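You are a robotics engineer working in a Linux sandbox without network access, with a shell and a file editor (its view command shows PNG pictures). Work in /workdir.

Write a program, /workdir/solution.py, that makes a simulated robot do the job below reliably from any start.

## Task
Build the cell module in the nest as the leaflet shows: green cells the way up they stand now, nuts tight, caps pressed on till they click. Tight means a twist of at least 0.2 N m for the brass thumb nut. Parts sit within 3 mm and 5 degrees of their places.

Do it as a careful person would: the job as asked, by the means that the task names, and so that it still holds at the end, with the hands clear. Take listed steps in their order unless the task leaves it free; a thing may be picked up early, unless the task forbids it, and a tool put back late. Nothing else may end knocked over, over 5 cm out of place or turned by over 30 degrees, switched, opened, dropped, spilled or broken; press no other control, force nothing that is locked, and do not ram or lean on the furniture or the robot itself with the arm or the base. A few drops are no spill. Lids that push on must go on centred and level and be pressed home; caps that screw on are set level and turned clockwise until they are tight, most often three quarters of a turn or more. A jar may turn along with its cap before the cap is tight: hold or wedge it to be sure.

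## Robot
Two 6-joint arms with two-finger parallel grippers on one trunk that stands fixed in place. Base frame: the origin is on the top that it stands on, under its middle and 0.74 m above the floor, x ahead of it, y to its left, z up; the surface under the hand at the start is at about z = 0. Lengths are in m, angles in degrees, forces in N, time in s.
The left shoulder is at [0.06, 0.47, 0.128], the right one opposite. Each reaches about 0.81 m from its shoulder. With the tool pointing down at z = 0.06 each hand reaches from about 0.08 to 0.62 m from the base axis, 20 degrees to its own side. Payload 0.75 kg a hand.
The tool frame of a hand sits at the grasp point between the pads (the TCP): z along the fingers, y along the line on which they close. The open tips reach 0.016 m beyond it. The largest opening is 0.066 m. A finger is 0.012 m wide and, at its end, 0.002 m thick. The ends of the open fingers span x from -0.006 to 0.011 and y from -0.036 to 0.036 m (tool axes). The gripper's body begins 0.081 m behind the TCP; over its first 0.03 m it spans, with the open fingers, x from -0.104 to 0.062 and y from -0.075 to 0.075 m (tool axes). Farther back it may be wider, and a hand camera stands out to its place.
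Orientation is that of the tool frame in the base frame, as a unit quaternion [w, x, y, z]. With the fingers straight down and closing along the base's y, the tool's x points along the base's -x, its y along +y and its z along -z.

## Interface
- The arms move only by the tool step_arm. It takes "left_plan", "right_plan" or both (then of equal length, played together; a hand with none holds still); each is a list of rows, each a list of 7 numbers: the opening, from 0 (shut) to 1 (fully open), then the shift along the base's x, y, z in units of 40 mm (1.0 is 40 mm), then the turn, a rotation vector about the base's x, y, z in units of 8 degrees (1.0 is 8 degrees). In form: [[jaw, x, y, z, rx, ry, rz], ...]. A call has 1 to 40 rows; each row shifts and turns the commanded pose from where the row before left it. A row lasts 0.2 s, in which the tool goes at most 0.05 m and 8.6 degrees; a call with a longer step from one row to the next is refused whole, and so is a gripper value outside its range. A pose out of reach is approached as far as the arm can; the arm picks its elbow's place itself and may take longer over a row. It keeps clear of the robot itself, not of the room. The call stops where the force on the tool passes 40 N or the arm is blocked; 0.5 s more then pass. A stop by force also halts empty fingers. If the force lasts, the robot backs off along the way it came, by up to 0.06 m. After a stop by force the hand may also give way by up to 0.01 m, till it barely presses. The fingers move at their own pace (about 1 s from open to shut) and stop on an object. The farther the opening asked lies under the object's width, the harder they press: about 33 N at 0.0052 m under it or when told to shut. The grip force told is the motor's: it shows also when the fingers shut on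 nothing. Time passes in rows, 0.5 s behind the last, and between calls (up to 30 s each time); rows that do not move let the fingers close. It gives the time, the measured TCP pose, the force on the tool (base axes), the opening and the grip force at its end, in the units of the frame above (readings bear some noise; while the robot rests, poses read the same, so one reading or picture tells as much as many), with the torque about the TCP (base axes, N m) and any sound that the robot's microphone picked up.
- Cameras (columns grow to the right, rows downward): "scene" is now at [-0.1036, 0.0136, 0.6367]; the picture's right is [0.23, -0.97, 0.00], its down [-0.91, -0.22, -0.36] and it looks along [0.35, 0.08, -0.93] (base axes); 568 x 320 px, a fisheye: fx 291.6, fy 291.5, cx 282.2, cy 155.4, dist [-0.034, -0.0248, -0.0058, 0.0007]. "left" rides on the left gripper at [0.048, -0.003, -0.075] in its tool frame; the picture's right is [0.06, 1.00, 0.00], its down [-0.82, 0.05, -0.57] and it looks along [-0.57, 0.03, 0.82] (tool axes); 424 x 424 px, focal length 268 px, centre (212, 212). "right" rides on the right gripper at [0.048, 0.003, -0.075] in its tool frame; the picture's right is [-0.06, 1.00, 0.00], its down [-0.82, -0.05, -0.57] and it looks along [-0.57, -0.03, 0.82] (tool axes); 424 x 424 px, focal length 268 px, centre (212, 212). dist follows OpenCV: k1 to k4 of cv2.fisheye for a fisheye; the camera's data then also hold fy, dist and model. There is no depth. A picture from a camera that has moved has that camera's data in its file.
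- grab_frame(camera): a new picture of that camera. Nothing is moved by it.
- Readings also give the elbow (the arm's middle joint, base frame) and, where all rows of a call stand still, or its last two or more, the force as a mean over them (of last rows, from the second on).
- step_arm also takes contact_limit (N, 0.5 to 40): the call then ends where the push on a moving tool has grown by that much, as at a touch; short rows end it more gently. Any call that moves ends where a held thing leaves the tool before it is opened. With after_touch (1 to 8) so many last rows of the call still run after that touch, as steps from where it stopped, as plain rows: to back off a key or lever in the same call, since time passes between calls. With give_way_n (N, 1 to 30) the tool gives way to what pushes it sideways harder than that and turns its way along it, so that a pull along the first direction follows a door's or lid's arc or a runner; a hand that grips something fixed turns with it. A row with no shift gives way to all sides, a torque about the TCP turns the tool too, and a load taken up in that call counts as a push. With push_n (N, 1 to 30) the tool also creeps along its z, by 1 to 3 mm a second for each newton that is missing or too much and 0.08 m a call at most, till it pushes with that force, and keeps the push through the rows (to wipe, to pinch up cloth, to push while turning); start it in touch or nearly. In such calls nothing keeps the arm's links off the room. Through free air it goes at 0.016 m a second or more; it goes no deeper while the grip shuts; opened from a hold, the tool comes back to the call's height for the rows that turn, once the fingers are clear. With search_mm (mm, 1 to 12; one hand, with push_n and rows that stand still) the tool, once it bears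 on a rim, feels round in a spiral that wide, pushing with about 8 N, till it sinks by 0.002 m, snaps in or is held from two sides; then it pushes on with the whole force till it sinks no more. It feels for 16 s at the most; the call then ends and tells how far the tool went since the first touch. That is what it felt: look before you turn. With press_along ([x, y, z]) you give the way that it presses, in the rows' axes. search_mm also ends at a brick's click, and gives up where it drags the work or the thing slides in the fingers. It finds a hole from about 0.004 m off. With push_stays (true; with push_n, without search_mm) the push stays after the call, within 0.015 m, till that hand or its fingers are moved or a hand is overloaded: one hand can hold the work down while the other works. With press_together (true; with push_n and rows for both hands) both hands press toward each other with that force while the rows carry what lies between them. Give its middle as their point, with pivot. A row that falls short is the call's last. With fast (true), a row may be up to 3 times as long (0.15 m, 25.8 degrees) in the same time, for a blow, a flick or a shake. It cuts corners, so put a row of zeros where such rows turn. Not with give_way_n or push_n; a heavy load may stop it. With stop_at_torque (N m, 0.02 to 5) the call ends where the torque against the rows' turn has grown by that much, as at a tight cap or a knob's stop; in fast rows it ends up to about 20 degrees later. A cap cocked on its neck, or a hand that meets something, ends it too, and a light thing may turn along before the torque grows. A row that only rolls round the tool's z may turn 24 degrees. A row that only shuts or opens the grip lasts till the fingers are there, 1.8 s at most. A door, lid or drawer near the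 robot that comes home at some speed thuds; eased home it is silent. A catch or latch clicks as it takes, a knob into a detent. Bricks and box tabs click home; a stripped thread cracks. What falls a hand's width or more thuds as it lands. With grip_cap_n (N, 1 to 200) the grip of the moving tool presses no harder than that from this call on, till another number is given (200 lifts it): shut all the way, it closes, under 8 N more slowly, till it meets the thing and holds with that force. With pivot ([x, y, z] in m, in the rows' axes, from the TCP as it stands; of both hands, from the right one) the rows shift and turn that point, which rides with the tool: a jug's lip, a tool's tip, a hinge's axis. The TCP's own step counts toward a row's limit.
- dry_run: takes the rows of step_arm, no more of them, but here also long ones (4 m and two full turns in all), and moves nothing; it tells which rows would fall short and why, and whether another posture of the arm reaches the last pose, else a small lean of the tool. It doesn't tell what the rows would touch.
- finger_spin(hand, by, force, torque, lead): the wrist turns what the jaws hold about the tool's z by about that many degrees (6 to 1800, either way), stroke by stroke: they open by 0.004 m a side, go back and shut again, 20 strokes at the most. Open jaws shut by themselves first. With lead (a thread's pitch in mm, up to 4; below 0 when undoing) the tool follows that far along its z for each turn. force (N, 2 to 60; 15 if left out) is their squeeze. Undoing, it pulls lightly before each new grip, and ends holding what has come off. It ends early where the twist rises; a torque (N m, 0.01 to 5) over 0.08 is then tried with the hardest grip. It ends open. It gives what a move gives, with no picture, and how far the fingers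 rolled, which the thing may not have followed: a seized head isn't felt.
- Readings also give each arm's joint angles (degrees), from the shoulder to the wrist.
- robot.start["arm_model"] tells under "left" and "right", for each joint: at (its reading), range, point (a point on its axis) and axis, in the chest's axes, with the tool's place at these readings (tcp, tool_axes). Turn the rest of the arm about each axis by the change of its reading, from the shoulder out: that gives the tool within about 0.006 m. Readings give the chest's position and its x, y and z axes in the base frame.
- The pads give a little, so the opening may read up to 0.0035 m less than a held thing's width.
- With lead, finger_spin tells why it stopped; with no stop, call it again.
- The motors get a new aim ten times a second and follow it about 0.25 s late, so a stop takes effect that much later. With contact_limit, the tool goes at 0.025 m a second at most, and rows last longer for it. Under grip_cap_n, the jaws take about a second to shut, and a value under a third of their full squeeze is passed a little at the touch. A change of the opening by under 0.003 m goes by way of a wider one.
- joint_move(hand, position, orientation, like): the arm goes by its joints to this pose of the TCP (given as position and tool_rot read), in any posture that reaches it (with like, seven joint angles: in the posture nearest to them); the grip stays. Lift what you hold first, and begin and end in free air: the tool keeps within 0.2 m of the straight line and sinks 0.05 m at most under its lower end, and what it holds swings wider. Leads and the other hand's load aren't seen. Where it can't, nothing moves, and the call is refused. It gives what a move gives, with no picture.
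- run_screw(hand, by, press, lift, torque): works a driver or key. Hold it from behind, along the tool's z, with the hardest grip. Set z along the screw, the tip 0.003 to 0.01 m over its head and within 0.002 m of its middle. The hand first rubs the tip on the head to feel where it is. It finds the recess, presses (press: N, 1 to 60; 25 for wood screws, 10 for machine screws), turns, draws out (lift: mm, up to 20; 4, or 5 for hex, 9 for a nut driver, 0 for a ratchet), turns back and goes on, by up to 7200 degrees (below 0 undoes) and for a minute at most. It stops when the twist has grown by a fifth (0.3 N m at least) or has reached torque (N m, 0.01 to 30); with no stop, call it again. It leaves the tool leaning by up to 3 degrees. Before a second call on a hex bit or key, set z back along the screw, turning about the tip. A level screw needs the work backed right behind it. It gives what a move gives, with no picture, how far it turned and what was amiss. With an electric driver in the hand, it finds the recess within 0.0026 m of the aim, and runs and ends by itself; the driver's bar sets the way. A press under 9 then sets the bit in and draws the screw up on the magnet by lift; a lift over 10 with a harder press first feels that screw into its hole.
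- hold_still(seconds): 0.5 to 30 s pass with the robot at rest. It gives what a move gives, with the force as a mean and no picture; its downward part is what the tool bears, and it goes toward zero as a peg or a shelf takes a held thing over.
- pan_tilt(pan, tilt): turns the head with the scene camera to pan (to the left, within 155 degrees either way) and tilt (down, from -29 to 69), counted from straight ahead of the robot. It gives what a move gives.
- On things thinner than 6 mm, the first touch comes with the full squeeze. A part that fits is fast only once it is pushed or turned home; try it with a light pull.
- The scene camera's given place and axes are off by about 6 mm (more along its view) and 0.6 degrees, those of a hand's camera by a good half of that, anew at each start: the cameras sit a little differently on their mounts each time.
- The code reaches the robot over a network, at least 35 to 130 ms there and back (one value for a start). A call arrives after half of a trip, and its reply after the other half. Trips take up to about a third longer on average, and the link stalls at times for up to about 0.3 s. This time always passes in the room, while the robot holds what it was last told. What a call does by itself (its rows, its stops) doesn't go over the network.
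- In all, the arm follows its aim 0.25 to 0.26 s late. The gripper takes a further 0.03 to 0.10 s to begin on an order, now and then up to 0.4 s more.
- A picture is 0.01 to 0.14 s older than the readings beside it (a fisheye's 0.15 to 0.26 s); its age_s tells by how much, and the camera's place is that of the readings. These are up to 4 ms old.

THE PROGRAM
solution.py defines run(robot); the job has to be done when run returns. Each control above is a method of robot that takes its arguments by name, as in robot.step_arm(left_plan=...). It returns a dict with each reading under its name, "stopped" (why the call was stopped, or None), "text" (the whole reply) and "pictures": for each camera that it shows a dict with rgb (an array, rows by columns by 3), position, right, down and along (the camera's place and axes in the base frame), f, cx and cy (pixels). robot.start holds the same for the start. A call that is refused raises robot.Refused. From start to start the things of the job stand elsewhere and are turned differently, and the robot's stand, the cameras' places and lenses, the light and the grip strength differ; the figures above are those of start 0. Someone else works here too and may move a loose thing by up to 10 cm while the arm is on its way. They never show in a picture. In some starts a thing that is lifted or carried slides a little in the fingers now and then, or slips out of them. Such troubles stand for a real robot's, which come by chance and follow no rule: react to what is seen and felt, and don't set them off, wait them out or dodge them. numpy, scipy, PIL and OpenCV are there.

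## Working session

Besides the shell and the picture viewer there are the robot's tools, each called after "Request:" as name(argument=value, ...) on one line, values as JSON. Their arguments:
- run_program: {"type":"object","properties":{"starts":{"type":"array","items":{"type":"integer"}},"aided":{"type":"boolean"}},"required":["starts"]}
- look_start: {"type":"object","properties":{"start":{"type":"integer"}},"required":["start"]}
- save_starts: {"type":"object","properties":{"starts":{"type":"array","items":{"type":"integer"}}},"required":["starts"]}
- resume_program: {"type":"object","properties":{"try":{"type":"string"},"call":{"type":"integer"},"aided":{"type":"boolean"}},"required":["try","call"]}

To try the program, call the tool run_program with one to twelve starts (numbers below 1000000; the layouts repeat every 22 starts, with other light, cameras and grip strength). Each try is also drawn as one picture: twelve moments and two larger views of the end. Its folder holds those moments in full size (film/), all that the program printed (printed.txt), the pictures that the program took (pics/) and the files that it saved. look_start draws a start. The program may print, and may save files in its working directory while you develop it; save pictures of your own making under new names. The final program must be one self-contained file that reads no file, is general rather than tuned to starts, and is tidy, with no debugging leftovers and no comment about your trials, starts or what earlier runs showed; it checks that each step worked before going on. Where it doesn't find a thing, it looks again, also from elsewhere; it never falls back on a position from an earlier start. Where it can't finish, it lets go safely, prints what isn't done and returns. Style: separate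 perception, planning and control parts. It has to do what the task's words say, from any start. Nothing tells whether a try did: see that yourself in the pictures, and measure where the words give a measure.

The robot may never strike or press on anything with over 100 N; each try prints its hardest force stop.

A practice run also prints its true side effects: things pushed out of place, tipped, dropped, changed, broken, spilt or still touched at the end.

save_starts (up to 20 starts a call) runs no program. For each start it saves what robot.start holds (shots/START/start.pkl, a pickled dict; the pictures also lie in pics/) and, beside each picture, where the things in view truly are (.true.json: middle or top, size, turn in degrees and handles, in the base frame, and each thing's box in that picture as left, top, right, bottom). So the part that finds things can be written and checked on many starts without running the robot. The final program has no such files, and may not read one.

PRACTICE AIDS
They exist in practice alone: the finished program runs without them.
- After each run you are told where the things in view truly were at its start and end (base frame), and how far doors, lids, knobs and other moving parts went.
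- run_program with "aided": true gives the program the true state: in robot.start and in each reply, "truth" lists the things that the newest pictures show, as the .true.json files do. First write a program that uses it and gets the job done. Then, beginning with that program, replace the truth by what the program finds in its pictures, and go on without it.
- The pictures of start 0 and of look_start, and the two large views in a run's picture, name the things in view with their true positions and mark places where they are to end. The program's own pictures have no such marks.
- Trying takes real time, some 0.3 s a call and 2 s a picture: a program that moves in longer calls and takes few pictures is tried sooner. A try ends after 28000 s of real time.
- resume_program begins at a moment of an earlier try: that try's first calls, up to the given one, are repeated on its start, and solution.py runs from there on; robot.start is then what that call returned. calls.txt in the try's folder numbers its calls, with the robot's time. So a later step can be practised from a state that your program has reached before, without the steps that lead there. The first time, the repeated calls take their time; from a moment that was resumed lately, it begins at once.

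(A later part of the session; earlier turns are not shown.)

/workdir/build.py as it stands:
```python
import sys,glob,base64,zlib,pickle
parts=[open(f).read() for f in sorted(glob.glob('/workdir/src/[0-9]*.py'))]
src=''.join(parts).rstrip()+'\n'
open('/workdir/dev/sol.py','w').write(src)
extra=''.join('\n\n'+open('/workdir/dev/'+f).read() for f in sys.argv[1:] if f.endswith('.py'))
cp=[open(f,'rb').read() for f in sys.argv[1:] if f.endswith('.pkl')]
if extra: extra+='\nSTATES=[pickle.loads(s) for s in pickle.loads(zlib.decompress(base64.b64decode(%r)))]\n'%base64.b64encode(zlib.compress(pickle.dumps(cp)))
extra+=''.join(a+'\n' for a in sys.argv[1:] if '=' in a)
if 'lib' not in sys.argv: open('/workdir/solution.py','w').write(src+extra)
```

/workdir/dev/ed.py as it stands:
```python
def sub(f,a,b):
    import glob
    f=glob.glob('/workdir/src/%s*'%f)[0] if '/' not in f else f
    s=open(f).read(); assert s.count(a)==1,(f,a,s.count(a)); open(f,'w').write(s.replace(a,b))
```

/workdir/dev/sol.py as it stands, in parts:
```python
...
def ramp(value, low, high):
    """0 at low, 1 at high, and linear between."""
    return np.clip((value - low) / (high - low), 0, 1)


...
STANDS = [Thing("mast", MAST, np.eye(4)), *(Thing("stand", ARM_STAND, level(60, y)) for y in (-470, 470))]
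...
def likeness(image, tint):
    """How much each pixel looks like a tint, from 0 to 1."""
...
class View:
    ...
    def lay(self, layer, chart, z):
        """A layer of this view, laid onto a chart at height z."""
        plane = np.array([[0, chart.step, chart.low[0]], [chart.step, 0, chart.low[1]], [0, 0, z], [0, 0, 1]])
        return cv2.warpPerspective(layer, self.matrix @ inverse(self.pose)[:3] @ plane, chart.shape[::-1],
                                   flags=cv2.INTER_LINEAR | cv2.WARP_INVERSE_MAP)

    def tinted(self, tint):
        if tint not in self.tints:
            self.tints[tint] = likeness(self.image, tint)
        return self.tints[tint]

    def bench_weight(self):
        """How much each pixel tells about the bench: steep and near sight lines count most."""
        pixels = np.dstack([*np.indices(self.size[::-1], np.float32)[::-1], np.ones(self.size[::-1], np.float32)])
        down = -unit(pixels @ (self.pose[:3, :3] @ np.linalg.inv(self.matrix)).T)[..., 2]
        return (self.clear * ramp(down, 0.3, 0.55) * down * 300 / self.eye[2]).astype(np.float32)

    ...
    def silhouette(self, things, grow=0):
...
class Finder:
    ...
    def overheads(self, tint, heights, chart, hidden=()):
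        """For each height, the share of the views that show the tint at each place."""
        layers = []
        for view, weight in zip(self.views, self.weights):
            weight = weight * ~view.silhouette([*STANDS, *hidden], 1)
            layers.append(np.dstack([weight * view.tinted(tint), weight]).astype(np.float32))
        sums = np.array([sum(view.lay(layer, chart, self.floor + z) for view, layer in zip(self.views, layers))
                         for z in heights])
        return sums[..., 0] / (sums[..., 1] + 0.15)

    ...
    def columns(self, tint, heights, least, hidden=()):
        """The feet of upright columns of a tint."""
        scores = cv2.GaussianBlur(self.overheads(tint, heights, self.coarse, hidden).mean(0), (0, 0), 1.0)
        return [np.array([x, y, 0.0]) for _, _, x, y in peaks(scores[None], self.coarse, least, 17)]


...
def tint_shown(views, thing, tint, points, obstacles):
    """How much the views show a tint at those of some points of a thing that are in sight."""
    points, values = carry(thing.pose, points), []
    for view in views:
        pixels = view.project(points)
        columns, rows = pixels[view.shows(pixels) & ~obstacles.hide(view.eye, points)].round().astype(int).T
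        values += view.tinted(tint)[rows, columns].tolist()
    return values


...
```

```bash
cd /workdir/dev && python - <<'E'
from ed import sub
sub('30','''    def tinted(self, tint):
        if tint not in self.tints:
            self.tints[tint] = likeness(self.image, tint)
        return self.tints[tint]
''','''    def tinted(self, tint, where=...):
        """The likeness to a tint, of the whole picture or at some rows and columns."""
        if tint not in self.tints:
            self.tints[tint] = np.round(255 * likeness(self.image, tint)).astype(np.uint8)
        return self.tints[tint][where] / np.float32(255)
''')
sub('30','''return (self.clear * ramp(down, 0.3, 0.55) * down * 300 / self.eye[2]).astype(np.float32)''','''return (self.clear * ramp(down, 0.3, 0.55) * down * 300 / self.eye[2]).astype(np.float16)''')
sub('35','''        layers = []
        for view, weight in zip(self.views, self.weights):
            weight = weight * ~view.silhouette([*STANDS, *hidden], 1)
            layers.append(np.dstack([weight * view.tinted(tint), weight]).astype(np.float32))
        sums = np.array([sum(view.lay(layer, chart, self.floor + z) for view, layer in zip(self.views, layers))
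                         for z in heights])
''','''        sums = np.zeros((len(heights), *chart.shape, 2), np.float32)
        for view, weight in zip(self.views, self.weights):
            weight = weight.astype(np.float32) * ~view.silhouette([*STANDS, *hidden], 1)
            layer = np.dstack([weight * view.tinted(tint), weight])
            for total, z in zip(sums, heights):
                total += view.lay(layer, chart, self.floor + z)
''')
sub('35','''view.tinted(tint)[rows, columns].tolist()''','''view.tinted(tint, (rows, columns)).tolist()''')
E
cd .. && python build.py trace.py && cd dev && OMP_NUM_THREADS=1 python mem.py; grep -E "SETBACK|FORGET|found|REFUSED|EVERY|NONE|heard|snap" ../runs/024_start11/log.txt | cut -c1-200; grep -B3 -A8 "stop_at\|twist 0.[3-9]" ../runs/024_start11/log.txt | cut -c1-170 | head -60
```

```text
import now 86 peak 84 MB cpu 1
rec now 91 peak 89 MB cpu 1
views now 197 peak 192 MB cpu 2
nest now 206 peak 208 MB cpu 3
cal now 206 peak 208 MB cpu 6
leaflet now 211 peak 209 MB cpu 7
stock now 266 peak 292 MB cpu 52
recal now 267 peak 292 MB cpu 54
[] {'paper': dtype('uint8'), 'dark': dtype('uint8'), 'green': dtype('uint8'), 'brass': dtype('uint8'), 'red': dtype('uint8'), 'spot': dtype('uint8'), 'copper': dtype('uint8'), 'line': dtype('uint8'), 'grey': dtype('uint8')}
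del now 263 peak 292 MB cpu 54
plan now 283 peak 292 MB cpu 57
plan2 now 283 peak 292 MB cpu 59
[413] SETBACK the aluminium bar does not sit in its seat
[413]   FORGET aluminium bar [218.9 -93.7  85.5] [  0.3   0.7 -89.7]
[422]   found aluminium bar 0.41 [219.1 -94.5  80.4] [ -0.1  -0.2 -89.6] tilt 0
[610]   >> step_arm ('', ['heard: snap'])
[641]   >> step_arm ('', ['heard: snap'])
[512]   >> step_arm stopped in row 8 (left hand): the torque grew by the amount asked; the comm
[512]     rolled 54.7 to -103.2 twist -0.23 24.1 [1.  1.  0.3]
[513]     rolled -0.5 to -103.7 twist 0.13 24.1 [ 1.3 -5.6  3.1]
[514]     rolled 0.9 to -102.8 twist 0.42 24.1 [ 0.4 -2.2  0.1]
[518]   over nut 0.63 [-0.74 -0.55  2.58  0.28 -0.5   0.  ] side 1.1 up 2.6 ptp 0.3 slack [-0.46 -0.11  1.38]
[518] CHECKPOINT 17 nut t=0 cpu 185
[518] PLAN nut right cost 0.63 final [450.7  33.9  -0. ] [-0.  -0.  44.9] lean 23 22 grip [-4.2  0.  19.2] [  0.  157.5   0. ] open 40 40
[521]   confirm nut True 0.58 [ 0.47 -0.11  0.    0.    0.   -0.  ]
[526]     shut 25.5 [-0.5 -0.5  6. ]
[529]   sight 0.60 moved [ 0.76 -0.22  0.12  0.23 -0.05 -0.21] slack [-1.22 -0.14  0.51] off [-0.84 -0.18 60.82  0.38 -0.27  0.04]
[530]     bring [-0.08 -0.74 28.19  0.1  -0.24 -0.15] [1.3 0.7 4.2]
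[531]   sight 0.60 moved [-0.02  0.02 -0.25  0.08 -0.72 -0.08] slack [-0.5   0.89  0.68] off [ 0.54  0.21 28.53  0.59 -0.72  0.01]
--
[586]   >> step_arm stopped in row 39 (right hand): the torque grew by the amount asked; the co
[586]     rolled 297.2 to 140.0 twist -0.16 25.3 [1.1 3.2 1.7]
[587]     rolled -0.2 to 139.7 twist 0.20 25.3 [2.9 4.2 2.3]
[588]     rolled 1.5 to 141.2 twist 0.34 25.3 [3.3 4.1 1.5]
[589]     rolled 2.0 to 143.2 twist 0.40 25.4 [-0.7 -4.5  0.1]
[590]     rolled 2.4 to 145.6 twist 0.43 25.4 [-0.7 -4.3  0.3]
[594]   over nut 0.66 [ 0.32 -0.28  3.08  0.36 -0.32  0.  ] side 0.4 up 3.1 ptp 0.2 slack [-0.22  0.12  0.76]
[594] CHECKPOINT 18 black cap t=0 cpu 192
[596]   confirm black cap True 0.54 [ 0.29 -0.37  0.   -0.   -0.   -0.  ]
[596]   ENDS black cap [ 0.   -0.16] [0. 1.]   [ 81.9 -86.4   0. ] [-0.  0. -0.]
[596] PLAN black cap right cost 0.00 final [ 81.9 -86.4   0. ] [-0.  0. 90.] lean 0 0 grip [ 2.5  0.  21. ] [  0. 180.   0.] open 32 32
[598]   confirm black cap True 0.57 [-0.18 -0.41 -0.    0.    0.    0.  ]
[603]     shut 17.5 [0.3 2.8 6.9]
[606]   sight 0.37 moved [-0.45  0.18  2.63  0.01  0.26  0.02] slack [-0.23  0.06  0.86] off [ 0.28  0.74 56.6  -0.19  0.45  0.18]
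```

View /workdir/runs/024_start11/film.png

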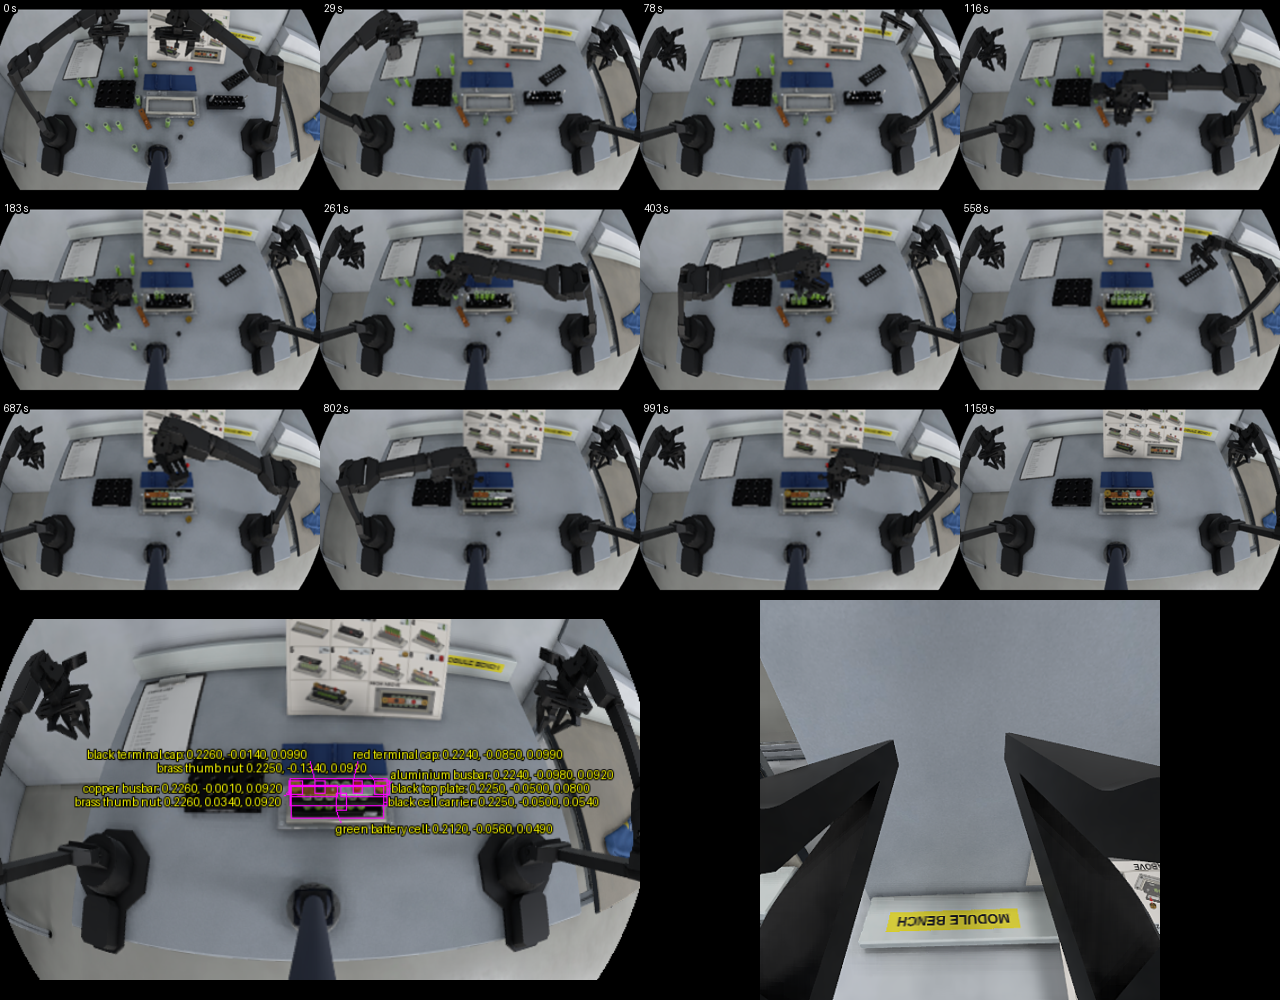

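Request:
run_program(starts=[2,7,10,15,16,18,19,26,35])

```text
start 2: the simulator could not run this start; take another

start 7: the simulator could not run this start; take another

start 10: the simulator could not run this start; take another

start 15: the simulator could not run this start; take another

start 16: the simulator could not run this start; take another

start 18: the simulator could not run this start; take another

start 19: the simulator could not run this start; take another

start 26: the simulator could not run this start; take another

start 35: the simulator could not run this start; take another
```

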